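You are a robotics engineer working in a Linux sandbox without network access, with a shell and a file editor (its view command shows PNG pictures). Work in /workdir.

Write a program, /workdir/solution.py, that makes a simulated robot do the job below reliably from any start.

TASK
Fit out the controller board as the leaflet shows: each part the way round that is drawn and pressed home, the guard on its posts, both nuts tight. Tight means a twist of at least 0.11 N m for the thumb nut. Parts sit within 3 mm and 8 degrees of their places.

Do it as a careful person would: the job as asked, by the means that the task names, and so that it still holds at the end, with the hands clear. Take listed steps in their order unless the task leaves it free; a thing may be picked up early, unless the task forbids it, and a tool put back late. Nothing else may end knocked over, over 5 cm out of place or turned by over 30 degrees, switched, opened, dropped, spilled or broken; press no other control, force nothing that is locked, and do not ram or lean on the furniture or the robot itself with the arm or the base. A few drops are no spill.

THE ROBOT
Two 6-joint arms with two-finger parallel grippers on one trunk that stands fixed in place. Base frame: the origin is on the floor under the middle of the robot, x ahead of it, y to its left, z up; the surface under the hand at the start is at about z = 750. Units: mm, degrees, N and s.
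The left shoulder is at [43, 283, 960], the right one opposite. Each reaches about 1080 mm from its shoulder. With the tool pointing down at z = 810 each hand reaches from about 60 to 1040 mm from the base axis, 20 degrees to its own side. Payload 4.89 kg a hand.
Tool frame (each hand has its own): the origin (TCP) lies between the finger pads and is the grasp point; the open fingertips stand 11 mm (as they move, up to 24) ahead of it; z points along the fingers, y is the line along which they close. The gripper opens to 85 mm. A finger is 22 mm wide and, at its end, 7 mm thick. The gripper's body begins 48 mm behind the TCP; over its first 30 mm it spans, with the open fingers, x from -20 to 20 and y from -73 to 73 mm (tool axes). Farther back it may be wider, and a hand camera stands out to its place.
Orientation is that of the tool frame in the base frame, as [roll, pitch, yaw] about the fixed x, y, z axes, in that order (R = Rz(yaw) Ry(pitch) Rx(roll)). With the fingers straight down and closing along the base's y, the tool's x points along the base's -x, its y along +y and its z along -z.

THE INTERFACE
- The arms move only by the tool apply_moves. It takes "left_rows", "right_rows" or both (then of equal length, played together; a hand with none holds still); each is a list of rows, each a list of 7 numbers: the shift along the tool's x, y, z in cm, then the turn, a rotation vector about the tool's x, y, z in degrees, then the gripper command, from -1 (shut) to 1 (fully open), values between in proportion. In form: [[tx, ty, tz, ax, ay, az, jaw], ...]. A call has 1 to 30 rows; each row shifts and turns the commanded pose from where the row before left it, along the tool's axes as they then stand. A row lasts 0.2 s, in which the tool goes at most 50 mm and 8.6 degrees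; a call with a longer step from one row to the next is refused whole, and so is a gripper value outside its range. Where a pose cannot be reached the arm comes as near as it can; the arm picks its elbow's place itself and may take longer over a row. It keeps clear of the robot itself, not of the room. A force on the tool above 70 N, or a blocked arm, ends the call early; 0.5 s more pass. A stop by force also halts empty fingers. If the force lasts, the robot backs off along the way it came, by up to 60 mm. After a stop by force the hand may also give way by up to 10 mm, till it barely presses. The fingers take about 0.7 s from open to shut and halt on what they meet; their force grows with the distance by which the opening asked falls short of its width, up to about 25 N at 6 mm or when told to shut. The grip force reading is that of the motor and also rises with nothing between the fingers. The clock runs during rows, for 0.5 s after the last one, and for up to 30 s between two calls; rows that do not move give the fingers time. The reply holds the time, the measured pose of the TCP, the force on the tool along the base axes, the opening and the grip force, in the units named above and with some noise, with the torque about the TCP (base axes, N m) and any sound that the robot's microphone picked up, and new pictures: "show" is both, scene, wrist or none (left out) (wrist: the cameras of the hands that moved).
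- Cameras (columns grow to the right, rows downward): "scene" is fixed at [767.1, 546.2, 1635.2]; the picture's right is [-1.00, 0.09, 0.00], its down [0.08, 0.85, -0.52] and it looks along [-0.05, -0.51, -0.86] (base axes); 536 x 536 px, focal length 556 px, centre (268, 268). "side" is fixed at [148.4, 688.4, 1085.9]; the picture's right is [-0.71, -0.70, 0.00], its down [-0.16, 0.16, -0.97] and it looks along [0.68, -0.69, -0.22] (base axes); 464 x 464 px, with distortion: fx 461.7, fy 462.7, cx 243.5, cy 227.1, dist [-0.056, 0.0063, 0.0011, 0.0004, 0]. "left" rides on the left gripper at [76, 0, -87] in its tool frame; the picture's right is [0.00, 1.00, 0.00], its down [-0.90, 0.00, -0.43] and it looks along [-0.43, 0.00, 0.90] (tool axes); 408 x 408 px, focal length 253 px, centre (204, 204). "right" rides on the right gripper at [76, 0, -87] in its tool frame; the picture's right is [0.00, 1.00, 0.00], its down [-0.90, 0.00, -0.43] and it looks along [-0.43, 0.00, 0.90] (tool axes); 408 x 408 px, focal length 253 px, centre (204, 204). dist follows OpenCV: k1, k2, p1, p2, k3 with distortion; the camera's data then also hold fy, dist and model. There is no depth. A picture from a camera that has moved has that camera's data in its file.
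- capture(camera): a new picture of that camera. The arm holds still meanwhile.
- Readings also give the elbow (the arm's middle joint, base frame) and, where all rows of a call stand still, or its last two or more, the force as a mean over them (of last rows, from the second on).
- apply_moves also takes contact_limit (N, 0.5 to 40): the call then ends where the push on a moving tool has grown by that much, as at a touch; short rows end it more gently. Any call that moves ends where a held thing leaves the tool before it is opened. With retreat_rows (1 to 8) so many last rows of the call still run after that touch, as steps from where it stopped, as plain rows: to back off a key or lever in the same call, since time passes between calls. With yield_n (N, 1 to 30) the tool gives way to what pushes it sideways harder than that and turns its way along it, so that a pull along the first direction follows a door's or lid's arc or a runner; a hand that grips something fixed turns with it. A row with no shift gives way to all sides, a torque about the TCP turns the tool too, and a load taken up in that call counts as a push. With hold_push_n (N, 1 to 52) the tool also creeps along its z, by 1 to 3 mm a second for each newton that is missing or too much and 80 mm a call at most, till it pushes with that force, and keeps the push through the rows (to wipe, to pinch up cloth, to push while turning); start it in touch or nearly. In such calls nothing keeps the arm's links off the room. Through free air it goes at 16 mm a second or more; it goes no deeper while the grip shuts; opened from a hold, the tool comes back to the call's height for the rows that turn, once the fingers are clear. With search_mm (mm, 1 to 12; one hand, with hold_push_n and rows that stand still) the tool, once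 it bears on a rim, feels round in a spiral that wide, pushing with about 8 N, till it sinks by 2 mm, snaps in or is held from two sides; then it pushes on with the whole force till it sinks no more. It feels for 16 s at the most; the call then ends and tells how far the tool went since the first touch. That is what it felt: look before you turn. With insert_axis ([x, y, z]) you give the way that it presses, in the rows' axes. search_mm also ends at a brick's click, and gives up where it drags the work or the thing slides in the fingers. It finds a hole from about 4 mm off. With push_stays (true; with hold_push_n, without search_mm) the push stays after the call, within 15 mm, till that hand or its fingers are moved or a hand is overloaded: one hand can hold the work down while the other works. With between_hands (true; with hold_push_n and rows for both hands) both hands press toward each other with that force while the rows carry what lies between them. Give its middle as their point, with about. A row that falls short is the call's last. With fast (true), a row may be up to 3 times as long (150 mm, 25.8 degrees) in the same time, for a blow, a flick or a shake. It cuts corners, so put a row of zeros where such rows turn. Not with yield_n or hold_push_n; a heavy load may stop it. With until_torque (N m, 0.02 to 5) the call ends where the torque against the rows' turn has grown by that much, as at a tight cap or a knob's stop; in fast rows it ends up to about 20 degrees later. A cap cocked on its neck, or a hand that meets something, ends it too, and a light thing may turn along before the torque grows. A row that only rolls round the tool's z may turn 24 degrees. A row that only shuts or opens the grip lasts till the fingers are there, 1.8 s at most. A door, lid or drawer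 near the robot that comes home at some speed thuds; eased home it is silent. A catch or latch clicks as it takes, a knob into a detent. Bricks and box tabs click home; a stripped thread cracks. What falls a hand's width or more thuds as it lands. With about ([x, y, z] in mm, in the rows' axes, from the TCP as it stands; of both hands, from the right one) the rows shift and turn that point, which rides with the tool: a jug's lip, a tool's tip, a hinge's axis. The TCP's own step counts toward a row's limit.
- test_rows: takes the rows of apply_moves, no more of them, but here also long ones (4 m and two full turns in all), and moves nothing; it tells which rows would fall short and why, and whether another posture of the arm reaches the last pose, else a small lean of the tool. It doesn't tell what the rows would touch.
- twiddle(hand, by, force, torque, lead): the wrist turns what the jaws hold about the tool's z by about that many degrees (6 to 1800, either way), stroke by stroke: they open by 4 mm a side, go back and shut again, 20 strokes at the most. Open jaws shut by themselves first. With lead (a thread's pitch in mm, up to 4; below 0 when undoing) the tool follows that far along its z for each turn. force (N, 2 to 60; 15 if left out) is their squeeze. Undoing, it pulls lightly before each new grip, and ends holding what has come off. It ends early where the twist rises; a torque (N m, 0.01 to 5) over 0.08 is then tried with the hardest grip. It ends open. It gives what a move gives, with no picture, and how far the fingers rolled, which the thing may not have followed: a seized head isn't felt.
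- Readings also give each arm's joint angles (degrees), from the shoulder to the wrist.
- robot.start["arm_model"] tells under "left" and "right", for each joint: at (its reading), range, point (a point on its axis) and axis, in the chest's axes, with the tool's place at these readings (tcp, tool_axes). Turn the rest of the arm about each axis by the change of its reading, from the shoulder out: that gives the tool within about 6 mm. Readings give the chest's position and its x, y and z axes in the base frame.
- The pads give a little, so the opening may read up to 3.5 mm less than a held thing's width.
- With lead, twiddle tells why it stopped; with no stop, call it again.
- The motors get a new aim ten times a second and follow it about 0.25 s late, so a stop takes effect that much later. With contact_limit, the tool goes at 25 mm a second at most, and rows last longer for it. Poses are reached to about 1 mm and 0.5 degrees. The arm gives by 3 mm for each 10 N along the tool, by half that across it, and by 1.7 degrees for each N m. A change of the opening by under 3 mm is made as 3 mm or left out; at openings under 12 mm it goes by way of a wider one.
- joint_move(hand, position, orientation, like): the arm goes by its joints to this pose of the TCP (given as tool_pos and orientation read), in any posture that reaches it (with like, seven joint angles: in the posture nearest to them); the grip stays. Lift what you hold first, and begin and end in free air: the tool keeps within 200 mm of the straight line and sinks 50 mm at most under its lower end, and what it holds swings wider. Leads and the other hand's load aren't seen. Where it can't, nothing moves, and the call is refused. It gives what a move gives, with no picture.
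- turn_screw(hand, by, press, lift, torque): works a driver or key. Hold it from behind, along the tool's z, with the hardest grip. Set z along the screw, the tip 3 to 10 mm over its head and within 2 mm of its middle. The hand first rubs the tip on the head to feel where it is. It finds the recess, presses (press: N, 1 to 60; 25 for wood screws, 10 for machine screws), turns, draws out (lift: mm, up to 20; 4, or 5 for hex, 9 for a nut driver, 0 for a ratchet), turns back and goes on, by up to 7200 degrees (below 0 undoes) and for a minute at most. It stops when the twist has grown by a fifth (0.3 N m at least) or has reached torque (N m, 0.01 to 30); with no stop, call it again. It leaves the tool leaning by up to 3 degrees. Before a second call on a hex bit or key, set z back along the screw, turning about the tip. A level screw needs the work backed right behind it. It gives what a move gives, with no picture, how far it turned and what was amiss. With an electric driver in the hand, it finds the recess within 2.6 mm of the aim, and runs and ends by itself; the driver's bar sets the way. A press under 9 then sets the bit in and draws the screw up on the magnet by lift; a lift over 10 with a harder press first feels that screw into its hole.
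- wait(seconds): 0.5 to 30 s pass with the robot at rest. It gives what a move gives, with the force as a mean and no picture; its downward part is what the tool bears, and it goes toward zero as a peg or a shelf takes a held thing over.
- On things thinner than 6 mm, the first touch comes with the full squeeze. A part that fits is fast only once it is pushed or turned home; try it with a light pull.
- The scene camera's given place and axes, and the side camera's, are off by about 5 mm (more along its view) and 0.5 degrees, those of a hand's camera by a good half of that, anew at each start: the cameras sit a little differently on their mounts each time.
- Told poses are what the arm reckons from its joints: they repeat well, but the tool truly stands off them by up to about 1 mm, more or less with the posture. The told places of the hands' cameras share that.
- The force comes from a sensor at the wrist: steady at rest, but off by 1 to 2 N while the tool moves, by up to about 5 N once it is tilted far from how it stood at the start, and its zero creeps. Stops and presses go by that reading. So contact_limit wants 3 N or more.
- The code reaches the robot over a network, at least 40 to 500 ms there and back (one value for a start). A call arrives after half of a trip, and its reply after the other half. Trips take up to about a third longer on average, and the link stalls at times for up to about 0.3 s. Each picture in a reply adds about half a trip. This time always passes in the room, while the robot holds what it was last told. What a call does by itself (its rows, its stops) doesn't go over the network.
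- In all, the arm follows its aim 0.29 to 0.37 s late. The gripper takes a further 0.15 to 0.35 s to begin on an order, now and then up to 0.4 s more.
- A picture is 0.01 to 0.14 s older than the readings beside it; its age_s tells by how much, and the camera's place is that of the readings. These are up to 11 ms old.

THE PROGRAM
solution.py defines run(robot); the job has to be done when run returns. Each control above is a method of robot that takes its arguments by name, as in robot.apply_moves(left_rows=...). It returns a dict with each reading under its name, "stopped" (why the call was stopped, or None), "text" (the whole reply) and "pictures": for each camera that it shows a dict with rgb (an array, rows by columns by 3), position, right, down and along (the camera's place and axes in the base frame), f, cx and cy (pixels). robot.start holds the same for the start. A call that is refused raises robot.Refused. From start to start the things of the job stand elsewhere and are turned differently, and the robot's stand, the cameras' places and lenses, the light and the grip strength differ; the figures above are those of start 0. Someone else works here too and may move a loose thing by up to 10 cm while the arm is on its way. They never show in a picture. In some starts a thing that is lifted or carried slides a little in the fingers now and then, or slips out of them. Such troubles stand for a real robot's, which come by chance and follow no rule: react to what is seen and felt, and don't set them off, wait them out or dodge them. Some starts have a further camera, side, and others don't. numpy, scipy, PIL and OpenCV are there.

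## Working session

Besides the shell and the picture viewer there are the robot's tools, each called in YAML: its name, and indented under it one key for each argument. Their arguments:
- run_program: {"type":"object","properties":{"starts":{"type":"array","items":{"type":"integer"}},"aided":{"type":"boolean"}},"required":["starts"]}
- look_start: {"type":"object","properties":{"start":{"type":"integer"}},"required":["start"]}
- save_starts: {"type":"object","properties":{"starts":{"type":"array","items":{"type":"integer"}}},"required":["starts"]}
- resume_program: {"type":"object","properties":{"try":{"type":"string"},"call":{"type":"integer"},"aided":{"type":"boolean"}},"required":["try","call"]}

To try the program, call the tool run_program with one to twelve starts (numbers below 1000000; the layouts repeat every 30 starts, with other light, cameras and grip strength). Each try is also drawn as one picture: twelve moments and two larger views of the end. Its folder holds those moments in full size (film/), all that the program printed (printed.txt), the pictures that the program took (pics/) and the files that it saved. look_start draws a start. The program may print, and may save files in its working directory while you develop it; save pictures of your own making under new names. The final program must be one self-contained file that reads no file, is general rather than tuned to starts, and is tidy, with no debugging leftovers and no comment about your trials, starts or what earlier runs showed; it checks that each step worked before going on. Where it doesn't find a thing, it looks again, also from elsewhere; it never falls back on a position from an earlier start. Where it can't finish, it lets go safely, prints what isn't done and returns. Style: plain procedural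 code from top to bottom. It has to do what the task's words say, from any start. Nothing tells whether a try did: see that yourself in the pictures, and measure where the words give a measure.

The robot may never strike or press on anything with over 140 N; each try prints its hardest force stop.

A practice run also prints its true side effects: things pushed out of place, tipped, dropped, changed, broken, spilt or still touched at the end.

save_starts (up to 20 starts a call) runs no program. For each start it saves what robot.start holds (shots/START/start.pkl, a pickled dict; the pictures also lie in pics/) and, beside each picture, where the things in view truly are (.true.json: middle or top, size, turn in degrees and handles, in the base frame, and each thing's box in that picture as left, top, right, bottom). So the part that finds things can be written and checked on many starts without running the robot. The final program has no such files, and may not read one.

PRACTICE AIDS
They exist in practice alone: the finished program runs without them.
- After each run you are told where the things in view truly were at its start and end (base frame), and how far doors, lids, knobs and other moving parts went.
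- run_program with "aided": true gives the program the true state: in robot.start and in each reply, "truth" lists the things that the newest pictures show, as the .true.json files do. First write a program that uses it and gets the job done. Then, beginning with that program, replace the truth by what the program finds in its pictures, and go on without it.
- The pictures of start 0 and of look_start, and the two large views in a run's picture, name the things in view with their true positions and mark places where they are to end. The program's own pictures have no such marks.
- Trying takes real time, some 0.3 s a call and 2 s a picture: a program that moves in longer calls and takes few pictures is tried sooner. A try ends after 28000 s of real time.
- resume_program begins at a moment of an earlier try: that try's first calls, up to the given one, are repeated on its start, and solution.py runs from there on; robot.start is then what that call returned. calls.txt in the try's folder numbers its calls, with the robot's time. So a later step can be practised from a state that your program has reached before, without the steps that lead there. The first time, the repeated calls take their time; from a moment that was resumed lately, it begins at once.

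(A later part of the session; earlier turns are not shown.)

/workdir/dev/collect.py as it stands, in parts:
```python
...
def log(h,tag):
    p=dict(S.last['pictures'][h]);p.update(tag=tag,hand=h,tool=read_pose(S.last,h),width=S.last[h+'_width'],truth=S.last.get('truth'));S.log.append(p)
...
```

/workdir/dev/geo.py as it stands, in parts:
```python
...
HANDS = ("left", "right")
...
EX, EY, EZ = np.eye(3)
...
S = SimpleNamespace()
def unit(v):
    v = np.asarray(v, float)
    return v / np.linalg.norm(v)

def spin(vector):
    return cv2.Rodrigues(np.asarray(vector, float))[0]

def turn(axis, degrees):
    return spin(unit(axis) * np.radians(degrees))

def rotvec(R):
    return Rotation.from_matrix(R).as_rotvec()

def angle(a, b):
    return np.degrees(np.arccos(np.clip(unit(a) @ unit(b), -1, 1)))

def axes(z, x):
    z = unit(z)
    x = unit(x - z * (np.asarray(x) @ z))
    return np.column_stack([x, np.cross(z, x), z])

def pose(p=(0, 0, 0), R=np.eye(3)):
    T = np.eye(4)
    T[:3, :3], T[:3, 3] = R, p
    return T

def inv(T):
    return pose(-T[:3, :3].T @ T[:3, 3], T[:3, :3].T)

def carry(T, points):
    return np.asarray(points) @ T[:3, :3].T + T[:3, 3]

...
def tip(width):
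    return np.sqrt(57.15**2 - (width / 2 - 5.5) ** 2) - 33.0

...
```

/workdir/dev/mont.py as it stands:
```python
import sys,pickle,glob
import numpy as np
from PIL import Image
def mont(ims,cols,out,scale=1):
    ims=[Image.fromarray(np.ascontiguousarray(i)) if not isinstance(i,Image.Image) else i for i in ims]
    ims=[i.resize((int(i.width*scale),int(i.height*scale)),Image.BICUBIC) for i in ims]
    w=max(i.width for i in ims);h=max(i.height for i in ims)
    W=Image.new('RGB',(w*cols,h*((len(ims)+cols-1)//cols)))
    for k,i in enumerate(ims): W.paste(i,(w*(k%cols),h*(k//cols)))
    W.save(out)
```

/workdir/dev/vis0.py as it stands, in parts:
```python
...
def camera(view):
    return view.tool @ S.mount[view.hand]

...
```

```bash
cd /workdir; export OMP_NUM_THREADS=1; cat > dev/p2_models.py <<'E'
def box(x, y, dx, dy, z0, z1, *kind):
    return (x - dx / 2, x + dx / 2, y - dy / 2, y + dy / 2, z0, z1, *kind)


def pair(x, y, *rest):
    return [box(x, y, *rest), box(-x, -y, *rest)]


SEAT, SHOULDER = 21.6, 43.8
PARTS = {
    "driver": [box(0, 0, 20.6, 15.5, 2.5, 4.1, "purple"), box(2.5, 0, 12, 11, 4.1, 16, "metal"), box(-7.3, 0, 4.4, 4.4, 4.1, 8, "yellow"),
               *pair(0, 6.35, 20.3, 2.5, 0, 2.5, "black"), *pair(0, 6.35, 18.8, 1, -7, 0, "pins")],
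    "display": [box(0, 0, 28, 28, 2.5, 4.1, "pcb"), box(-2.2, 0, 17.6, 19, 4.1, 8, "black"), box(8.8, 0, 4.4, 19, 4.1, 8, "yellow"),
                *pair(0, 12, 10.2, 2.5, 0, 2.5, "black"), *pair(0, 12, 8.6, 1, -7, 0, "pins")],
    "processor": [box(0, 0, 18.5, 44, 2.5, 4.1, "navy"), box(0, -5, 11, 17, 4.1, 7, "metal"), box(0, 19, 8, 8, 4.1, 7.5, "white"),
                  *pair(7.6, 0, 2.5, 38.1, 0, 2.5, "black"), *pair(7.6, 0, 1, 36.6, -7, 0, "pins")],
    "plug": [box(0, 0, 12, 20, 0, 15.5, "plug"), *pair(0, 5, 5, 2.6, -7, 0, "plug"), *pair(0, 5, 5.5, 5.5, 15.5, 16, "metal", "round")],
    "red fuse": [box(0, 0, 19, 6, 0, 12, "red"), *pair(4.6, 0, 5.2, 0.8, -7, 0, "metal")],
    "blue fuse": [box(0, 0, 19, 6, 0, 12, "blue"), *pair(4.6, 0, 5.2, 0.8, -7, 0, "metal")],
    "relay": [box(0, 0, 16, 23, 0, 25, "black"), box(0, 7.5, 12, 6, 25, 27, "orange"), box(0, 6, 6.3, 1, -8, 0, "metal"),
              box(0, -6, 4.8, 1, -8, 0, "metal")],
    "knob": [box(0, 0, 19.4, 19.4, 0, 16, "orange", "round")],
    "nut": [box(0, 0, 19.4, 19.4, 4, 12, "brass", "round"), box(0, 0, 10, 10, 0, 4, "brass", "round"), box(0, 0, 5, 5, 11, 12.05, "black", "round")],
    "guard": [box(0, 0, 30, 166, 0, 4, "white")],
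}
SOCKETS = {"driver": [(6, 68), (6, 28), (6, -12)], "display": [(-40, 12)], "processor": [(-40, 72)], "plug": [(50, 68), (50, 28), (50, -12)],
           "red fuse": [(-40, -28)], "blue fuse": [(-40, -55)], "relay": [(46, -86), (5, -86)]}
SOCKET_SIZE = {"driver": (25.2, 19.8), "display": (16.1, 30.7), "processor": (22.1, 43.2), "plug": (14.4, 22.4), "red fuse": (22.1, 9.3),
               "blue fuse": (22.1, 9.3), "relay": (17.3, 25.1)}
HOLDERS = [(44, 285, 18, 26), (44, 230, 18, 26), (44, 175, 18, 26), (-16, 285, 29, 23.7), (-16, 230, 23.7, 29), (-16, 175, 29, 23.7),
           (-78, 270, 20, 34.5), (-78, 190, 47, 26), (42, -175, 21, 29), (-18, -175, 29, 21), (-80, -175, 26, 13), (-80, -230, 26, 13)]
POSTS = [(6, 100), (6, -44)]
BOARD = [box(0, 0, 146, 236, 0, 5.2, "metal"), box(0, 0, 130, 220, 11, 12.6, "pcb"), box(-40, -92, 13, 13, 12.6, 21, "metal"),
         box(-40, -92, 6, 6, 21, 32, "metal", "round"),
         *[box(x, y, *SOCKET_SIZE[kind], 12.6, SEAT, "plug" if kind == "plug" else "black") for kind in SOCKETS for x, y in SOCKETS[kind]],
         *[box(x, y, 9, 9, 12.6, SHOULDER, "brass", "round") for x, y in POSTS], *[box(x, y, 5, 5, SHOULDER, 55, "metal", "round") for x, y in POSTS]]
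BENCH = [box(120, 100, 600, 1400, -30, -4, "table"), box(-20, 0, 200, 646, -4, 0, "mat"), *[box(*h, 0, 10.7, "black") for h in HOLDERS],
         box(40, -275, 5, 60, 0, 12, "wood"), box(-50, -275, 5, 60, 0, 12, "wood"), *pair(76, 0, 3.3, 143, 0, 8, "wood"), *pair(0, 121.3, 89, 3.3, 0, 8, "wood")]
E
cat > dev/p3_vision.py <<'E'
MOUNT = pose([76, 0, -87], np.column_stack([EY, -EX, EZ])) @ pose(R=turn(EX, -25.43))
MATERIALS = list(SWATCHES)
M = {name: i for i, name in enumerate(MATERIALS)}
LEVELS = 40


def hues(rgb):
    c = np.log(np.asarray(rgb, np.float32) + 14)
    return np.stack([(c[..., 0] - c[..., 1]) / 0.07, (c[..., 2] - c[..., 1]) / 0.07, c.mean(-1) / 0.22], -1)


def colour_table():
    """For each colour cell and material: how likely that material looks like this."""
    level = ((np.arange(LEVELS) + 0.5) / LEVELS) ** 2 * 256
    cells = hues(np.stack(np.meshgrid(level, level, level, indexing="ij"), -1).reshape(-1, 3))
    table = np.zeros((len(cells), len(MATERIALS)), np.float32)
    for m, name in enumerate(MATERIALS):
        swatches = hues([list(bytes.fromhex(s)) for s in SWATCHES[name].split()])
        for s in swatches:
            spread = 1 + np.hypot(s[0], s[1]) / 14
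            table[:, m] += (1 + (((cells - s) / (spread, spread, 1)) ** 2).sum(1) / 6) ** -4.5 / spread**2 / len(swatches)
    return table + 0.02 * table.mean(1, keepdims=True) + 1e-5


def solid(items, spacing=1.5):
    """A model made of boxes (x0, x1, y0, y1, z0, z1, material) and upright cylinders (the same, then "round")."""
    spans = np.array([item[:6] for item in items], float).reshape(-1, 3, 2)
    shape = SimpleNamespace(lo=spans.min(2), hi=spans.max(2), material=np.array([M[item[6]] for item in items]),
                            round=np.array([len(item) > 7 for item in items]), spans=spans.reshape(-1, 6))
    shape.middle = (shape.lo.min(0) + shape.hi.max(0)) / 2
    shape.corners = np.stack([np.where(c, shape.hi, shape.lo) for c in np.ndindex(2, 2, 2)], 1)
    points, tangents, owners = [], [], []
    for k, (lo, hi) in enumerate(zip(shape.lo, shape.hi)):
        if shape.round[k]:
            r = (hi[0] - lo[0]) / 2
            a = np.linspace(0, 2 * np.pi, max(8, int(2 * np.pi * r / spacing)), endpoint=False)
            ring = np.column_stack([np.cos(a), np.sin(a), 0 * a])
            for z in (lo[2], hi[2]):
                points.append(ring * r + [*(lo[:2] + hi[:2]) / 2, z])
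                tangents.append(np.cross(EZ, ring))
        else:
            for a in range(3):
                count = min(int((hi[a] - lo[a]) / spacing), 40)
                for u in (lo, hi):
                    for v in (lo, hi):
                        p = np.empty((count, 3))
                        p[:, a] = lo[a] + (np.arange(count) + 1) / (count + 1) * (hi[a] - lo[a])
                        p[:, a - 1], p[:, a - 2] = u[a - 1], v[a - 2]
                        points.append(p)
                        tangents.append(np.tile(np.eye(3)[a], (count, 1)))
        owners += [k] * (sum(map(len, points)) - len(owners))
    points, tangents, owners = np.vstack(points), np.vstack(tangents), np.array(owners)
    shape.hull = np.vstack([points[shape.round[owners]], *shape.corners[~shape.round]])
    shape.radius = np.linalg.norm(shape.hull - shape.middle, axis=1).max()
    crisp = (shape.material[owners] != M["pins"]) & (shape.material[owners] != M["table"])
    shape.points, shape.tangents, shape.owners = points[crisp], tangents[crisp], owners[crisp]
    return shape


def pierce(shape, which, o, d):
    """Depth, box and face of the first hit on the chosen boxes, for rays from o along d in the model's frame."""
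    step = (1 / np.where(np.abs(d) < 1e-9, 1e-9, d)).T.astype(np.float32)[:, None, :]
    a = (shape.lo[which] - o).T.astype(np.float32)[:, :, None] * step
    b = (shape.hi[which] - o).T.astype(np.float32)[:, :, None] * step
    enter, leave = np.minimum(a, b), np.maximum(a, b)
    for i in np.nonzero(shape.round[which])[0]:
        lo, hi = shape.lo[which[i]], shape.hi[which[i]]
        c, r = ((lo + hi) / 2 - o)[:2], (hi[0] - lo[0]) / 2
        flat = (d[:, :2] ** 2).sum(1) + 1e-12
        mid = d[:, :2] @ c / flat
        half = mid**2 - (c @ c - r * r) / flat
        half = np.where(half > 0, np.sqrt(np.abs(half)), -1)
        enter[:2, i], leave[:2, i] = mid - half, mid + half
    t = enter.max(0)
    t[(t > leave.min(0)) | (t < 0)] = np.inf
    first, each = t.argmin(0), np.arange(len(d))
    return t[first, each], which[first], enter[:, first, each].argmax(0)


def cast(shape, T, origin, rays):
    """Depth, material and face of the first hit of each ray on a model that stands at T (inf, -1, -1: none)."""
    depth, which, face = pierce(shape, np.arange(len(shape.lo)), (origin - T[:3, 3]) @ T[:3, :3], rays @ T[:3, :3])
    hit = np.isfinite(depth)
    return depth, np.where(hit, shape.material[which], -1), np.where(hit, face, -1)


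def fingers(width):
    t, w = tip(width), width / 2
    items = []
    for s in (1, -1):
        items += [(-11, 11, s * w, s * (w + 6.4), t - 37.5, t, "pad"), (-8, 8, s * (w + 6.4), s * (w + 13), t - 42, t - 6, "pad"),
                  (-20, 20, s * (w - 2), s * (w + 33), t - 75, t - 37, "pad")]
    return solid(items + [(-20, 20, -76, 76, -100, -48, "pad")], 50)


def make_view(rgb, f, hand, tool, width):
    view = SimpleNamespace(rgb=rgb, f=f, hand=hand, tool=tool, width=width, size=rgb.shape[0], camera=tool @ S.mount[hand])
    image = cv2.GaussianBlur(rgb.astype(np.float32), (0, 0), 0.6)
    level = cv2.GaussianBlur(image.max(2), (0, 0), 3)[:, :, None] + 25
    view.gx, view.gy = cv2.Scharr(image, -1, 1, 0) / 32 / level, cv2.Scharr(image, -1, 0, 1) / 32 / level
    view.colour = (np.sqrt(image / 256) * LEVELS).astype(np.int32) @ np.array([LEVELS**2, LEVELS, 1], np.int32)
    return view


def project(view, points):
    p = (points - view.camera[:3, 3]) @ view.camera[:3, :3]
    return p[..., :2] / np.maximum(p[..., 2:], 1) * view.f + (view.size - 1) / 2


def depth_of(view, points):
    return (points - view.camera[:3, 3]) @ view.camera[:3, 2]


def rays_of(view, pixels):
    flat = (pixels - (view.size - 1) / 2) / view.f
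    return np.column_stack([flat, np.ones(len(flat))]) @ view.camera[:3, :3].T


def cell_of(view, pixels):
    """Indices into a flattened picture; what lies outside falls on its border."""
    p = np.clip(np.rint(pixels), 0, view.size - 1).astype(np.int32)
    return p[..., 1] * view.size + p[..., 0]


def paint(view, scene):
    """Works out what the picture would show with just the fingers and the known things in it: depth and material."""
    depth, material = np.full((view.size, view.size), 1e4, np.float32), np.full((view.size, view.size), M["other"], np.int8)
    for shape, T in [(fingers(view.width), view.tool), *scene]:
        corners, o = carry(T, shape.corners), carry(inv(T), view.camera[:3, 3])
        uv, ahead = project(view, corners), depth_of(view, corners)
        for k in np.nonzero(ahead.max(1) > 1)[0]:
            (u0, v0), (u1, v1) = np.clip([uv[k].min(0), uv[k].max(0) + 2], 0, view.size).astype(int)
            if u0 < u1 and v0 < v1:
                grid = np.mgrid[v0:v1, u0:u1].reshape(2, -1)[::-1].T
                t = pierce(shape, np.array([k]), o, rays_of(view, grid) @ T[:3, :3])[0].reshape(v1 - v0, u1 - u0)
                material[v0:v1, u0:u1][t < depth[v0:v1, u0:u1]] = shape.material[k]
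                np.minimum(t, depth[v0:v1, u0:u1], out=depth[v0:v1, u0:u1])
    hand = cv2.dilate((material == M["pad"]).astype(np.uint8), np.ones((5, 5))) > 0
    depth[hand], material[hand] = cv2.erode(depth, np.ones((5, 5)))[hand], M["pad"]
    depth[[0, -1]] = depth[:, [0, -1]] = 0
    view.depth, view.material = depth.ravel(), material.ravel()
    usual = S.likely[view.colour, material].astype(np.float32)
    for du, dv in ((2, 0), (-2, 0), (0, 2), (0, -2)):
        usual = np.maximum(usual, S.likely[view.colour, np.roll(material, (dv, du), (0, 1))])
    view.usual = np.log(usual + 0.05 * S.likely[view.colour, M["other"]]).ravel()
    return view


def evidence(view, cells, material, depth):
    """How much better these pixels fit the given materials than what was expected there (0 where that would be hidden)."""
    gain = np.clip(S.log_likely[view.colour.ravel()[cells], material] - view.usual[cells], -3, 3)
    return gain * (view.depth[cells] > depth - 1.5)


def surface(view, shape, T, pitch):
    """Points of the model that the camera sees, one for each pitch x pitch mm, with their materials."""
    eye, middle = view.camera[:3, 3], carry(T, shape.middle)
    frame = axes(middle - eye, view.camera[:3, 0] + 0.4 * view.camera[:3, 1])
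    flat = (carry(T, shape.hull) - eye) @ frame
    flat = flat[:, :2] / np.maximum(flat[:, 2:], 5) * np.linalg.norm(middle - eye) / pitch
    lo, hi = np.floor(flat.min(0)), np.ceil(flat.max(0))
    grid = np.mgrid[lo[0]:hi[0] + 1, lo[1]:hi[1] + 1].reshape(2, -1).T * pitch
    rays = middle - eye + grid @ frame[:, :2].T
    depth, material, _ = cast(shape, T, eye, rays)
    hit = material >= 0
    return eye + rays[hit] * depth[hit, None], material[hit]


def match(views, shape, T, shifts=np.zeros((1, 3)), pitch=1.0):
    """The colour evidence (mm2, mean over the views) for the model at T, for each of the shifts."""
    total, middle = np.zeros(len(shifts)), carry(T, shape.middle)
    for view in views:
        points, material = surface(view, shape, T, pitch)
        moved = project(view, middle + shifts) - project(view, middle)
        depth = depth_of(view, points) + (shifts @ view.camera[:3, 2])[:, None]
        total += evidence(view, cell_of(view, project(view, points) + moved[:, None]), material, depth).sum(1)
    return total * pitch**2 / len(views)


def outline(view, shape, T):
    """The model's edges that show in a picture: points and tangents in its frame, and the materials on their two sides."""
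    eye = view.camera[:3, 3]
    o = carry(inv(T), eye)
    points, tangents, owners = [shape.points], [shape.tangents], [shape.owners]
    for k in np.nonzero(shape.round)[0]:
        lo, hi = shape.lo[k], shape.hi[k]
        c, r = (lo + hi) / 2 * (1, 1, 0), (hi[0] - lo[0]) / 2
        away = o * (1, 1, 0) - c
        if np.linalg.norm(away) > 1.2 * r:
            z = np.arange(lo[2] + 1, hi[2] - 0.5, 1.5)[:, None] * EZ
            for s in (1, -1):
                points.append(c + r * spin(EZ * s * np.arccos(r / np.linalg.norm(away))) @ unit(away) + z)
                tangents.append(np.tile(EZ, (len(z), 1)))
                owners.append(np.full(len(z), k))
    points, tangents, owners = np.vstack(points), np.vstack(tangents), np.concatenate(owners)
    world = carry(T, points)
    uv, depth = project(view, world), depth_of(view, world)
    along = project(view, carry(T, points + tangents)) - uv
    length = np.linalg.norm(along, axis=1)
    keep = np.nonzero((depth > 25) & (uv.min(1) > 3) & (uv.max(1) < view.size - 4) & (length * depth > 0.3 * view.f)
                      & (view.depth[cell_of(view, uv)] > depth - 1.5))[0]
    normal = along[keep] @ [[0, 1], [-1, 0]] / length[keep, None]
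    three = np.vstack([uv[keep] - normal, uv[keep] + normal, uv[keep]])
    hit, material, face = (a.reshape(3, -1).T for a in cast(shape, T, eye, rays_of(view, three)))
    sides = np.where(material < 0, view.material[cell_of(view, three)].reshape(3, -1).T, material)[:, :2]
    good = (hit[:, 2] > depth[keep] - 0.3) & ((material[:, 0] != material[:, 1]) | (face[:, 0] != face[:, 1])) & (sides != M["pad"]).all(1)
    keep = keep[good]
    return SimpleNamespace(points=points[keep], tangents=tangents[keep], owners=owners[keep], sides=sides[good], own=material[good, :2] >= 0)


def seek(view, edges, T, reach):
    """For each edge point: its place, how its offset (px) changes with the place, the offset to the picture's edge, a weight."""
    C = view.camera
    world = carry(T, edges.points)
    if not len(world):
        return world, world, np.zeros(0), np.zeros(0)
    uv = project(view, world)
    along = project(view, carry(T, edges.points + edges.tangents)) - uv
    normal = along @ [[0, 1], [-1, 0]] / np.linalg.norm(along, axis=1, keepdims=True)
    steps = np.arange(-np.ceil(reach) - 2, np.ceil(reach) + 3)
    grid = (uv[:, None] + steps[None, :, None] * normal[:, None]).astype(np.float32)
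    gx, gy = cv2.remap(view.gx, grid, None, cv2.INTER_LINEAR), cv2.remap(view.gy, grid, None, cv2.INTER_LINEAR)
    nx, ny = normal.T.astype(np.float32)[:, :, None, None]
    across = np.sqrt(((gx * nx + gy * ny) ** 2).sum(2))
    sharp = np.maximum(across - 0.7 * np.sqrt(((gy * nx - gx * ny) ** 2).sum(2)) - 0.008, 0)[:, 2:-2]
    peak = (across[:, 2:-2] >= across[:, 1:-3]) & (across[:, 2:-2] > across[:, 3:-1])
    colour = view.colour.ravel()[cell_of(view, grid)]
    fits = [np.maximum(S.plausible[c, edges.sides[:, i, None]], 0.5 * ~edges.own[:, i, None]) for i, c in enumerate((colour[:, :-4], colour[:, 4:]))]
    worth = peak * sharp / (sharp + 0.04) * fits[0] * fits[1]
    best = (worth * np.exp(-0.5 * (steps[2:-2] / reach * 1.5) ** 2)).argmax(1)
    each = np.arange(len(uv))
    a, b, c = (across[each, best + k] for k in (1, 2, 3))
    offset = steps[best + 2] + np.clip(0.5 * (a - c) / np.minimum(a - 2 * b + c, -1e-6), -0.5, 0.5)
    local = carry(inv(C), world)
    slope = np.column_stack([normal, -(normal * local[:, :2]).sum(1) / local[:, 2]]) * view.f / local[:, 2:]
    return world, slope @ C[:3, :3].T, offset, worth[each, best] / (1 + (offset / reach * 2.5) ** 2) ** 2


def nudged(T, centre, step):
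    """T moved by step[:3] and turned about centre by step[3:] (base axes)."""
    R = spin(step[3:])
    return pose(centre + step[:3] - R @ centre, R) @ T


def refine(views, shape, T, reaches=(6, 5, 4, 3, 2.5, 2, 1.5), stiff=np.diag([0.02] * 3 + [3.0] * 3)):
    """Fits the model's edges to the pictures; stiff holds it to where it began. Gives the pose and the share of edges met."""
    start, share = T, 0.0
    for reach in reaches:
        centre = carry(T, shape.middle)
        away = np.r_[centre - carry(start, shape.middle), rotvec(T[:3, :3] @ start[:3, :3].T)]
        A, b, weights = stiff.copy(), -stiff @ away, []
        for view in views:
            points, slope, offset, weight = seek(view, outline(view, shape, T), T, reach)
            J = np.hstack([slope, np.cross(points - centre, slope)])
            A, b = A + J.T @ (J * weight[:, None]), b + J.T @ (weight * offset)
            weights.append(weight)
        T = nudged(T, centre, np.linalg.solve(A + np.diag([0.3] * 3 + [40] * 3), b))
        share = np.concatenate(weights).sum() / (sum(map(len, weights)) + 10)
    return T, share


def learn_colours():
    S.likely = colour_table()
    S.log_likely = np.log(S.likely)
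    S.plausible = 0.1 + 0.9 * S.likely / (S.likely + 0.3 * S.likely.mean(1, keepdims=True))
E
cat > dev/swatch.py <<'E'
SWATCHES = {
 "mat": "5a7d94 6f93a8 3c5566 22303a 8fa9ba 4d6f80 141c22",
 "table": "d98a2b e89c40 b06a1c 6e4012 f0c090 c87a20",
 "black": "3c3a3c 1e1d1f 0c0c0d 55535a 2a2f33 777777",
 "plug": "3fb85c 2d7a40 1c4d28 66dd85 0f2c16",
 "pcb": "148a4a 0c5a30 0a3a20 20a860",
 "purple": "8a3cb4 5a2478 a860d0 2c1040",
 "navy": "1848a0 0e2c68 2860c0",
 "red": "d82828 8c1414 f05050",
 "blue": "2078e0 1850b0 4aa0f0",
 "orange": "e87818 a04410 f09848 6a2808",
 "yellow": "e8c020 f0e870 a88410",
 "brass": "80661c 504010 b89830 f8f0b0 3a3410",
 "metal": "8a8484 f0f0f0 b0aaa8 505458 303840",
 "white": "e8e8e0 b0b0a8 ffffff 808078",
 "wood": "e0c890 a08858 605030",
 "pins": "80661c 504010 b89830 5a7d94 22303a e0d090 6a6a50",
 "pad": "202020 404040 0c0c0d",
 "other": "808080 404040 c0c0c0 ffffff 101010 a09080 5a7d94 d98a2b 148a4a 3fb85c",
}
E
cat > dev/lib.py <<'E'
for _f in ('geo','swatch','p2_models','p3_vision'): exec(open(f'dev/{_f}.py').read())
import sys,os;sys.path.insert(0,'dev')
from mont import *
np.set_printoptions(precision=2,suppress=True,linewidth=200)
S.mount,KK,KITF=pickle.load(open('dev/mounts007.pkl','rb'))
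learn_colours()
SHAPE={k:solid(v) for k,v in PARTS.items()};BENCH_S=solid(BENCH,4);BOARD_S=solid(BOARD,3)
NAME={'driver module':'driver','display module':'display','processor module':'processor','terminal plug':'plug','speed knob':'knob','thumb nut':'nut','driver guard':'guard','relay':'relay','red fuse':'red fuse','blue fuse':'blue fuse'}
_L={}
def LOG(s):
    if s not in _L: _L[s]=pickle.load(open(f'runs/007_start{s}/log.pkl','rb'))
    return _L[s]
def full(s,p):
    K=KK[s,p['hand']]
    return paint(make_view(p['rgb'],p['f'],(s,p['hand']),p['tool'],p['width']),[(BENCH_S,K),(BOARD_S,K)])
def crop(v,c,half=24,out=240,gam=.75,fits=()):
    d=depth_of(v,np.array(c,float));uv=project(v,np.array(c,float));r=half*v.f/d
    A=np.array([[2*r/out,0,uv[0]-r],[0,2*r/out,uv[1]-r]])
    im=cv2.warpAffine(v.rgb,A,(out,out),flags=cv2.INTER_CUBIC|cv2.WARP_INVERSE_MAP)
    im=(255*(im/255.)**gam).astype('u1')
    for shape,T in fits:
        e=outline(v,shape,T)
        for u,w in (project(v,carry(T,e.points))-A[:,2])/A[0,0]: cv2.circle(im,(int(round(u)),int(round(w))),1,(255,0,255),-1)
    return im
def inst(name):
    for s in (3,5,11,19,24,28):
        L=LOG(s)
        for k,t in enumerate(L[0]['truth']):
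            if NAME[t['name']]==name: yield s,k,t,[p for p in L[1:] if p['tag']==k]
E
cat > dev/boot.py <<'E'
exec(open('dev/lib.py').read())
out={}
for name in PARTS:
  if name=='guard': continue
  sh=SHAPE[name]
  for s,k,t,ps in inst(name):
    if len(ps)<2: continue
    t0=time.time();V=[full(s,p) for p in ps];t1=time.time()
    c=np.array(t['centre']);cand=[]
    for yaw in range(0,360,15):
      for sp in ((0,) if name in('knob','nut') else range(0,360,45) if t['tilt'] not in(0,180) else (0,)):
        R=turn(EZ,yaw)@turn(EY,t['tilt'])@turn(EZ,sp);T=pose(c-R@sh.middle,R)
        cand.append((match(V[::2],sh,T,pitch=1.6)[0],T))
    cand.sort(key=lambda e:-e[0]);t2=time.time();best=[]
    for sc,T in cand[:4]:
        T,share=refine(V,sh,T,(10,8,6,5,4,3,2.5,2));best.append((match(V,sh,T)[0],share,T))
    sc,share,T=max(best,key=lambda e:e[0]+600*e[1])
    print(name,s,k,round(sc),round(share,2),carry(T,sh.middle)-c,round(angle(T[:3,2],EZ)),t['tilt'],'%.1f %.1f %.1f'%(t1-t0,t2-t1,time.time()-t2),flush=True)
    out[s,k]=(name,T,sc,share)
pickle.dump(out,open('dev/poses007.pkl','wb'))
E
python dev/boot.py > /tmp/boot.txt; cut -c1-80 /tmp/boot.txt | paste - - 
```

```text
driver 3 3 730 0.28 [ 0.88 -0.94  0.48] 101 103 0.5 0.3 0.4	driver 3 4 963 0.3 [0.63 0.01 0.49] 102 103 0.5 0.3 0.3
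driver 3 5 810 0.24 [-0.43  0.42  0.53] 102 103 0.4 0.4 0.4	driver 5 3 879 0.2 [0.4  0.12 0.73] 98 103 0.6 0.5 0.3
driver 5 4 717 0.14 [0.07 0.37 0.16] 81 85 0.3 0.3 0.3	driver 5 5 729 0.2 [ 0.03  0.71 -0.17] 96 96 0.3 0.3 0.4
driver 11 3 347 0.11 [0.13 0.18 0.47] 175 180 0.6 0.0 0.3	driver 11 4 892 0.07 [ 0.04 -1.61  1.36] 106 103 0.4 0.4 0.3
driver 11 5 874 0.07 [0.19 0.12 1.25] 98 103 0.4 0.3 0.3	driver 19 4 913 0.23 [0.57 0.3  0.67] 101 103 0.6 0.4 0.4
driver 19 5 735 0.22 [-1.02  0.7  -0.37] 86 88 0.4 0.5 0.4	driver 24 3 405 0.1 [-0.36 -1.02 -1.52] 100 103 0.5 0.5 0.4
driver 24 4 446 0.07 [-0.59 -0.57 -1.53] 102 103 0.5 0.4 0.3	driver 24 5 302 0.04 [-0.13  0.12 -1.9 ] 88 91 0.3 0.3 0.3
driver 28 5 732 0.09 [-0.41 -0.04 -1.98] 103 103 0.6 0.6 0.4	display 3 2 1001 0.07 [-0.35 -0.56 -0.78] 31 30 0.6 0.4 0.3
display 5 2 1177 0.18 [-0.69 -1.04 -0.08] 9 10 0.3 0.3 0.3	display 11 2 1143 0.06 [ 1.3  -0.77  0.75] 8 10 0.3 0.4 0.3
display 19 2 1083 0.13 [-0.18  0.38 -0.43] 2 0 0.4 0.1 0.3	display 24 2 468 0.02 [-0.18 -0.41 -0.22] 2 0 0.4 0.1 0.3
display 28 2 749 0.07 [-0.23  0.11 -0.81] 3 0 0.4 0.1 0.3	processor 3 1 1004 0.23 [0.12 0.11 0.32] 178 180 0.3 0.1 0.3
processor 5 1 345 0.18 [-0.37 -0.12 -0.81] 1 0 0.4 0.1 0.4	processor 11 1 742 0.08 [-0.77 -0.86  1.58] 9 15 0.3 0.5 0.4
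processor 19 1 1097 0.22 [0.47 0.69 1.1 ] 180 180 0.4 0.1 0.3	processor 24 1 -204 0.04 [-0.41 -1.37 -0.5 ] 9 0 0.4 0.1 0.5
processor 28 1 179 0.07 [-0.09 -0.33 -2.21] 3 0 0.6 0.1 0.5	plug 3 6 1173 0.32 [ 0.4  -0.34 -0.71] 90 90 0.5 0.3 0.2
plug 3 7 1149 0.28 [ 0.45 -0.57 -0.4 ] 91 90 0.4 0.3 0.2	plug 3 8 1163 0.24 [-0.19 -0.23 -0.54] 90 90 0.4 0.3 0.2
plug 5 6 -1008 0.01 [0.39 0.2  0.42] 94 90 0.4 0.3 0.2	plug 5 7 1189 0.31 [-0.14  0.19 -0.44] 89 90 0.2 0.1 0.1
plug 5 8 1136 0.25 [-0.7   0.02 -0.21] 90 90 0.4 0.3 0.3	plug 11 6 1260 0.11 [-0.14  0.19  1.38] 99 100 0.4 0.3 0.2
plug 11 7 1211 0.25 [-0.16  0.28  0.32] 92 90 0.5 0.3 0.2	plug 11 8 922 0.09 [-0.44  0.59  0.74] 4 0 0.4 0.0 0.2
plug 19 6 1167 0.32 [ 0.16  0.4  -0.56] 90 90 0.3 0.3 0.2	plug 19 7 1187 0.22 [ 0.17  0.84 -0.75] 90 90 0.5 0.3 0.2
plug 19 8 1107 0.18 [-0.76 -0.25 -0.07] 91 90 0.3 0.3 0.2	plug 24 6 1023 0.07 [ 0.23  0.12 -2.68] 94 90 0.3 0.2 0.2
plug 24 7 748 0.05 [ 0.03  0.48 -0.84] 90 90 0.4 0.3 0.3	plug 24 8 734 0.05 [-0.13 -0.3  -0.45] 91 90 0.4 0.4 0.3
plug 28 6 819 0.08 [ 0.31 -0.04 -0.12] 91 90 0.4 0.3 0.3	plug 28 7 833 0.07 [ 0.07 -0.37 -0.7 ] 87 90 0.5 0.3 0.3
plug 28 8 796 0.05 [-0.62 -0.47 -0.97] 89 90 0.4 0.4 0.3	red fuse 3 9 368 0.02 [ 0.01  0.26 -0.1 ] 90 90 0.5 0.2 0.1
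red fuse 5 9 779 0.29 [-0.61 -0.37 -0.48] 91 90 0.5 0.2 0.1	red fuse 11 9 614 0.16 [ 0.23  0.36 -0.05] 92 88 0.5 0.3 0.2
red fuse 19 9 438 0.03 [ 0.28 -0.58  0.21] 93 90 0.5 0.2 0.1	red fuse 24 9 791 0.27 [-0.51  0.07 -0.2 ] 91 90 0.5 0.2 0.2
red fuse 28 9 766 0.14 [-0.2  -0.21 -0.12] 87 90 0.5 0.3 0.2	blue fuse 3 10 192 0.03 [-0.44 -0.06 -0.19] 88 90 0.5 0.2 0.2
blue fuse 5 10 669 0.29 [ 0.18 -0.5  -0.32] 92 90 0.5 0.3 0.2	blue fuse 11 10 677 0.31 [-0.18  0.38 -0.33] 92 90 0.6 0.2 0.2
blue fuse 19 10 186 0.05 [-0.14 -0.57 -0.86] 88 90 0.4 0.2 0.1	blue fuse 24 10 298 0.05 [ 0.04 -0.69 -0.5 ] 88 90 0.7 0.3 0.2
blue fuse 28 10 671 0.18 [ 0.13 -0.65 -0.63] 90 90 0.6 0.2 0.1	relay 3 11 1259 0.04 [-0.1   0.58 -0.26] 90 90 0.5 0.4 0.3
relay 3 12 944 0.03 [-0.32 -0.1  -0.26] 92 90 0.6 0.4 0.2	relay 5 11 1308 0.23 [ 0.06  0.13 -0.17] 101 100 0.4 0.3 0.2
relay 5 12 1438 0.2 [ 0.48  0.09 -0.8 ] 92 90 0.4 0.3 0.2	relay 11 11 1884 0.24 [ 0.34  0.78 -0.28] 91 90 0.4 0.2 0.2
relay 11 12 1401 0.16 [ 0.16  1.29 -0.88] 86 85 0.3 0.3 0.2	relay 19 11 1684 0.27 [-0.22  0.38 -1.18] 92 90 0.5 0.3 0.2
relay 19 12 1090 0.08 [ 0.03 -0.24 -0.44] 88 90 0.4 0.3 0.2	relay 24 11 1474 0.16 [ 0.83  0.46 -0.61] 81 83 0.4 0.3 0.2
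relay 24 12 1546 0.24 [ 0.06  0.35 -1.04] 91 90 0.4 0.3 0.2	relay 28 11 1489 0.09 [-0.53  0.14  0.24] 91 90 0.3 0.3 0.2
relay 28 12 1601 0.17 [ 0.32 -0.88 -0.08] 97 100 0.4 0.3 0.2	knob 3 13 1006 0.18 [-0.16 -0.35 -1.06] 2 0 0.5 0.0 0.1
knob 5 13 797 0.18 [-0.2  -0.05 -0.54] 1 0 0.4 0.0 0.1	knob 11 13 1224 0.13 [ 0.11 -0.8   0.63] 3 0 0.4 0.0 0.1
knob 19 13 354 0.19 [ 0.48  0.32 -0.76] 19 20 0.4 0.0 0.1	knob 24 13 934 0.2 [ 0.04 -0.   -0.29] 1 0 0.4 0.0 0.1
knob 28 13 1167 0.11 [ 0.01 -0.7   0.23] 3 0 0.5 0.0 0.2	nut 3 14 598 0.19 [-0.08 -0.39 -0.84] 4 0 0.2 0.0 0.1
nut 3 15 161 0.16 [ 0.04 -0.41 -0.58] 24 24 0.6 0.0 0.3	nut 5 14 304 0.2 [ 0.18 -0.43 -0.66] 41 39 0.4 0.0 0.2
nut 5 15 721 0.19 [-0.24 -0.51 -0.25] 3 0 0.5 0.0 0.2	nut 11 15 958 0.11 [0.63 0.41 0.32] 6 0 0.5 0.0 0.2
nut 19 14 861 0.2 [-0.02  0.07 -0.67] 1 0 0.6 0.0 0.3	nut 19 15 417 0.04 [-0.33 -0.52 -0.02] 3 0 0.6 0.0 0.3
nut 24 14 588 0.05 [ 0.32 -0.5  -1.42] 2 0 0.5 0.0 0.3	nut 24 15 871 0.29 [ 0.08 -0.03 -0.24] 2 0 0.5 0.0 0.2
nut 28 14 634 0.08 [ 0.22 -0.51 -2.47] 1 0 0.6 0.0 0.2	nut 28 15 735 0.08 [ 0.24 -0.54 -2.5 ] 2 0 0.4 0.0 0.2
```

```bash
cd /workdir; export OMP_NUM_THREADS=1; cat > dev/t1.py <<'E'
exec(open('dev/lib.py').read())
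P=pickle.load(open('dev/poses007.pkl','rb'))
ims=[]
for a in sys.argv[1:]:
    s,k=map(int,a.split(':'));name,T=P[s,k][:2]
    ps=[p for p in LOG(s)[1:] if p['tag']==k]
    row=[crop(full(s,p),carry(T,SHAPE[name].middle),out=280,half=28 if name in('processor','relay','display') else 20,fits=[(SHAPE[name],T)]) for p in ps][:5]
    ims+=row+[np.zeros((280,280,3),'u1')]*(5-len(row))
mont(ims,5,'pics/a.png')
E
python dev/t1.py 28:6 24:6 3:9 3:11 28:14
```

```text
(no output)
```

View /workdir/pics/a.png

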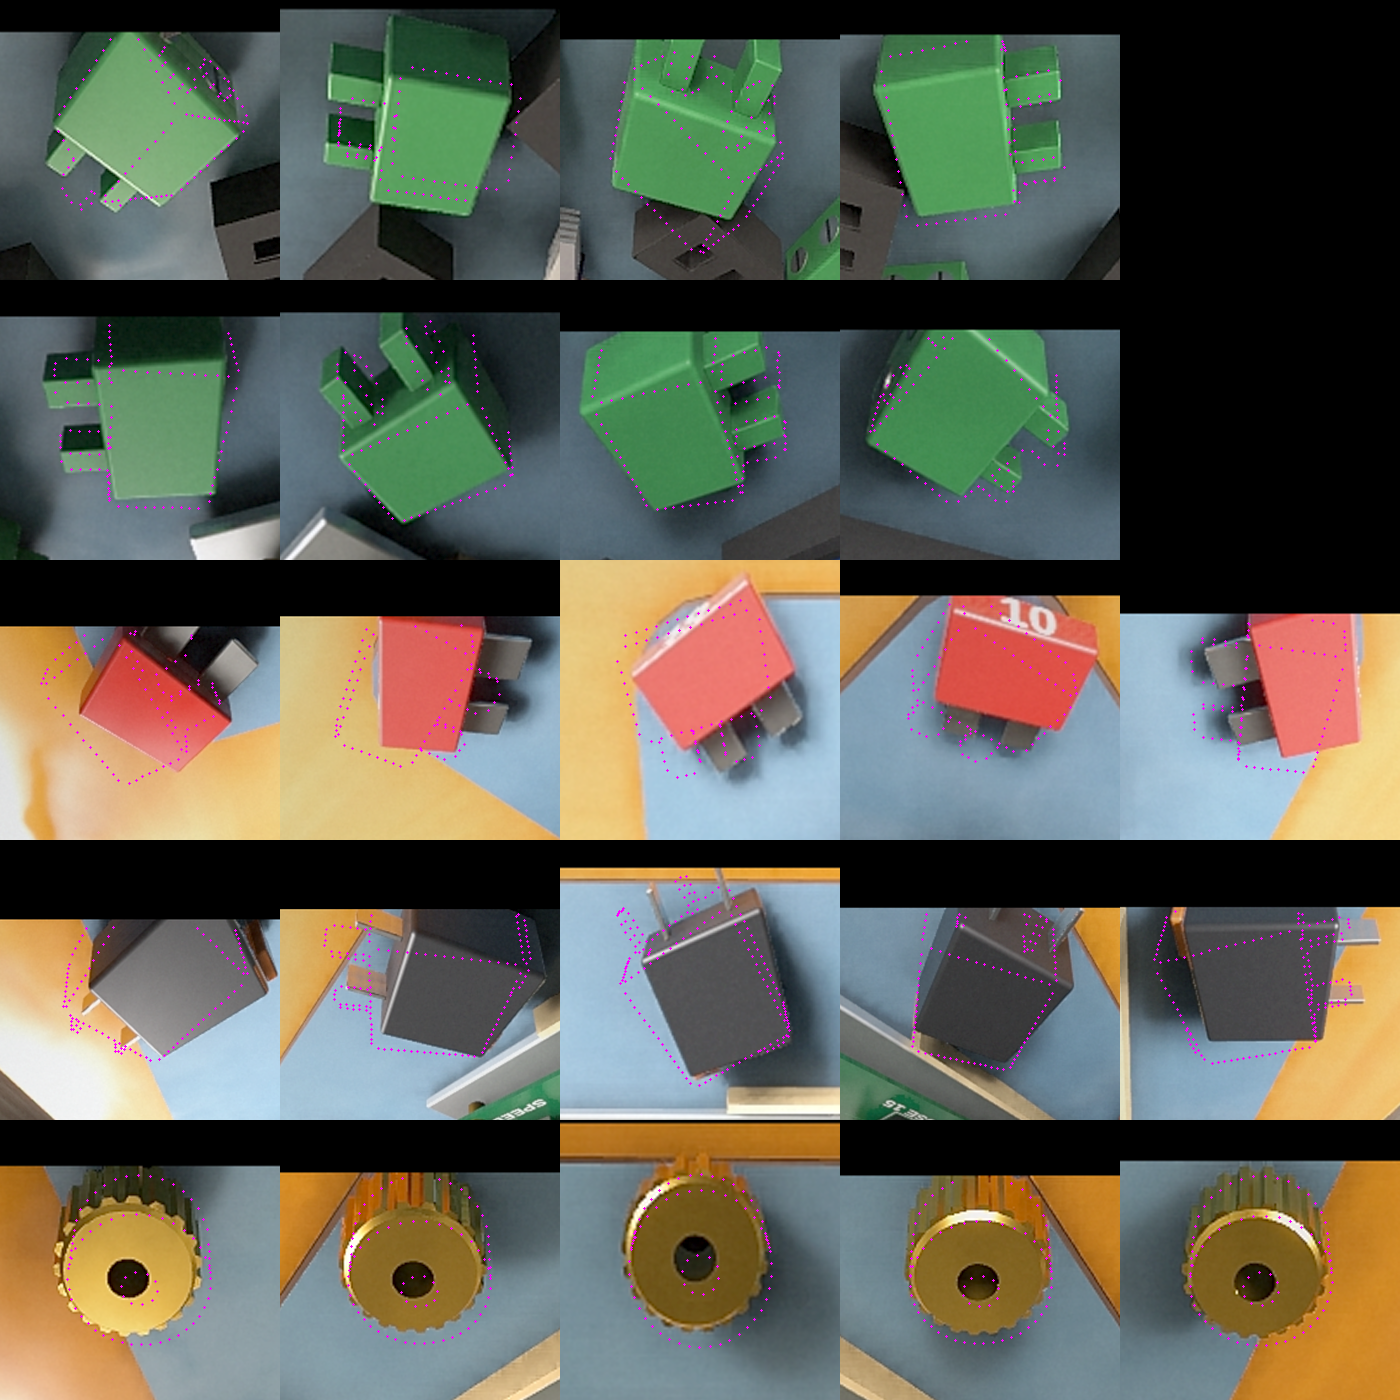

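```bash
cd /workdir; export OMP_NUM_THREADS=1; cat >> dev/p3_vision.py <<'E'


def calibrate(hand, views, shape, K):
    """Fits the seat of a hand's camera and the kit's place together, from several pictures of the kit."""
    stiff = np.diag([0.001, 0.001, 0.001, 3e7, 3e7, 10, 0.5, 0.5, 0.5, 3e4, 3e4, 3e4])
    for reach in (10, 8, 7, 6, 5, 4, 3, 3, 2, 2, 1.5):
        off = inv(MOUNT) @ S.mount[hand]
        A, b = stiff.copy(), -stiff @ np.r_[0, 0, 0, rotvec(K[:3, :3])[:2], 0, off[:3, 3], rotvec(off[:3, :3])]
        weights = []
        for view in views:
            C = view.camera = view.tool @ S.mount[hand]
            points, slope, offset, weight = seek(view, outline(view, shape, K), K, reach)
            J = np.hstack([slope, np.cross(points - K[:3, 3], slope), -slope @ C[:3, :3], -np.cross(points - C[:3, 3], slope) @ C[:3, :3]])
            A, b = A + J.T @ (J * weight[:, None]), b + J.T @ (weight * offset)
            weights.append(weight.mean() if len(weight) else 0)
        step = np.linalg.solve(A, b) * (1.5 if reach > 3 else 1)
        K, S.mount[hand] = nudged(K, K[:3, 3], step[:6]), S.mount[hand] @ pose(step[6:9], spin(step[9:]))
    return K, weights
E
cat > dev/cal.py <<'E'
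exec(open('dev/lib.py').read())
KIT=solid(BENCH+BOARD,3);old=dict(S.mount);ims=[]
for s in (3,5,11,19,24,28):
  for h in HANDS:
    S.mount[s,h]=MOUNT.copy();t0=time.time()
    V=[paint(make_view(p['rgb'],p['f'],(s,h),p['tool'],p['width']),[]) for p in LOG(s)[1:] if p['hand']==h and p['tag']=='board']
    K0=LOG(s)[0]['K'];K,w=calibrate((s,h),V,KIT,K0.copy());KK[s,h]=K
    D=inv(MOUNT)@S.mount[s,h];O=inv(MOUNT)@old[s,h]
    print(s,h,K[:3,3]-K0[:3,3],np.degrees(rotvec(K[:3,:3]))[2:],D[:3,3],np.degrees(rotvec(D[:3,:3])),'old',O[:3,3],np.array(w),round(time.time()-t0,1))
pickle.dump((S.mount,KK,KITF),open('dev/mounts007.pkl','wb'))
E
cp dev/mounts007.pkl dev/mounts007_old.pkl; python dev/cal.py
```

```text
3 left [-0.01 -0.22 -0.28] [0.04] [-2.83  2.06  0.23] [-0.02  0.01  0.37] old [-2.77  2.18 -0.33] [0.32 0.36 0.38 0.37 0.34 0.26 0.31 0.3 ] 4.0
3 right [ 0.26 -0.01  0.3 ] [-0.03] [-2.75  0.74  2.02] [-0.21 -0.42 -0.03] old [ 1.31 -0.1   1.16] [0.33 0.35 0.39 0.39 0.35 0.24 0.33 0.29] 3.6
5 left [-0.23  0.13  0.16] [0.04] [-0.1  -0.64  0.23] [0.05 0.03 0.12] old [-0.09 -0.53  0.3 ] [0.35 0.36 0.39 0.39 0.34 0.28 0.35 0.3 ] 3.4
5 right [ 0.21 -0.25  0.46] [0.01] [ 0.16 -0.8   1.53] [0.3  0.02 0.03] old [ 0.06 -0.65  1.54] [0.36 0.36 0.4  0.4  0.36 0.31 0.35 0.32] 3.4
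11 left [-0.13 -0.13  0.24] [-0.04] [ 0.72 -4.57  5.97] [-0.12 -0.27 -0.01] old [ 0.97 -0.97 -0.16] [0.4  0.34 0.31 0.33 0.35 0.29 0.33 0.32] 3.4
11 right [-0.49  0.73  0.25] [0.05] [ 0.03 -0.7  -1.12] [0.03 0.05 0.12] old [-0.11 -0.46 -1.37] [0.39 0.36 0.32 0.36 0.34 0.3  0.32 0.3 ] 3.3
19 left [ 0.07  0.55 -0.18] [0.05] [-0.4  -0.05  0.96] [-0.17  0.03 -0.19] old [-0.51  0.03  0.89] [0.36 0.36 0.39 0.38 0.32 0.28 0.34 0.31] 2.9
19 right [ 0.38 -0.25  0.83] [0.06] [ 4.23  1.93 -5.34] [-0.26  0.23 -0.1 ] old [ 1.44  0.03 -2.39] [0.35 0.33 0.38 0.33 0.33 0.29 0.33 0.32] 2.8
24 left [ 0.05 -0.2  -0.02] [0.01] [0.95 2.87 0.46] [-0.39  0.19  0.16] old [ 0.39 -0.85  0.25] [0.32 0.37 0.39 0.39 0.36 0.28 0.33 0.33] 2.9
24 right [0.12 0.12 0.86] [0.04] [-1.3   1.05  0.49] [-0.02 -0.03 -0.33] old [-1.29  0.99  0.8 ] [0.32 0.33 0.34 0.37 0.33 0.23 0.33 0.31] 3.3
28 left [-0.23 -0.2   0.13] [0.01] [ 0.7   3.19 -0.51] [-0.23  0.09  0.07] old [ 0.17 -0.   -0.76] [0.35 0.35 0.38 0.34 0.35 0.28 0.33 0.35] 2.9
28 right [-0.15 -0.94 -0.39] [-0.06] [-0.64 -2.94  4.92] [0.05 0.16 0.09] old [0.37 0.16 0.79] [0.27 0.27 0.3  0.24 0.26 0.2  0.2  0.22] 2.8
```

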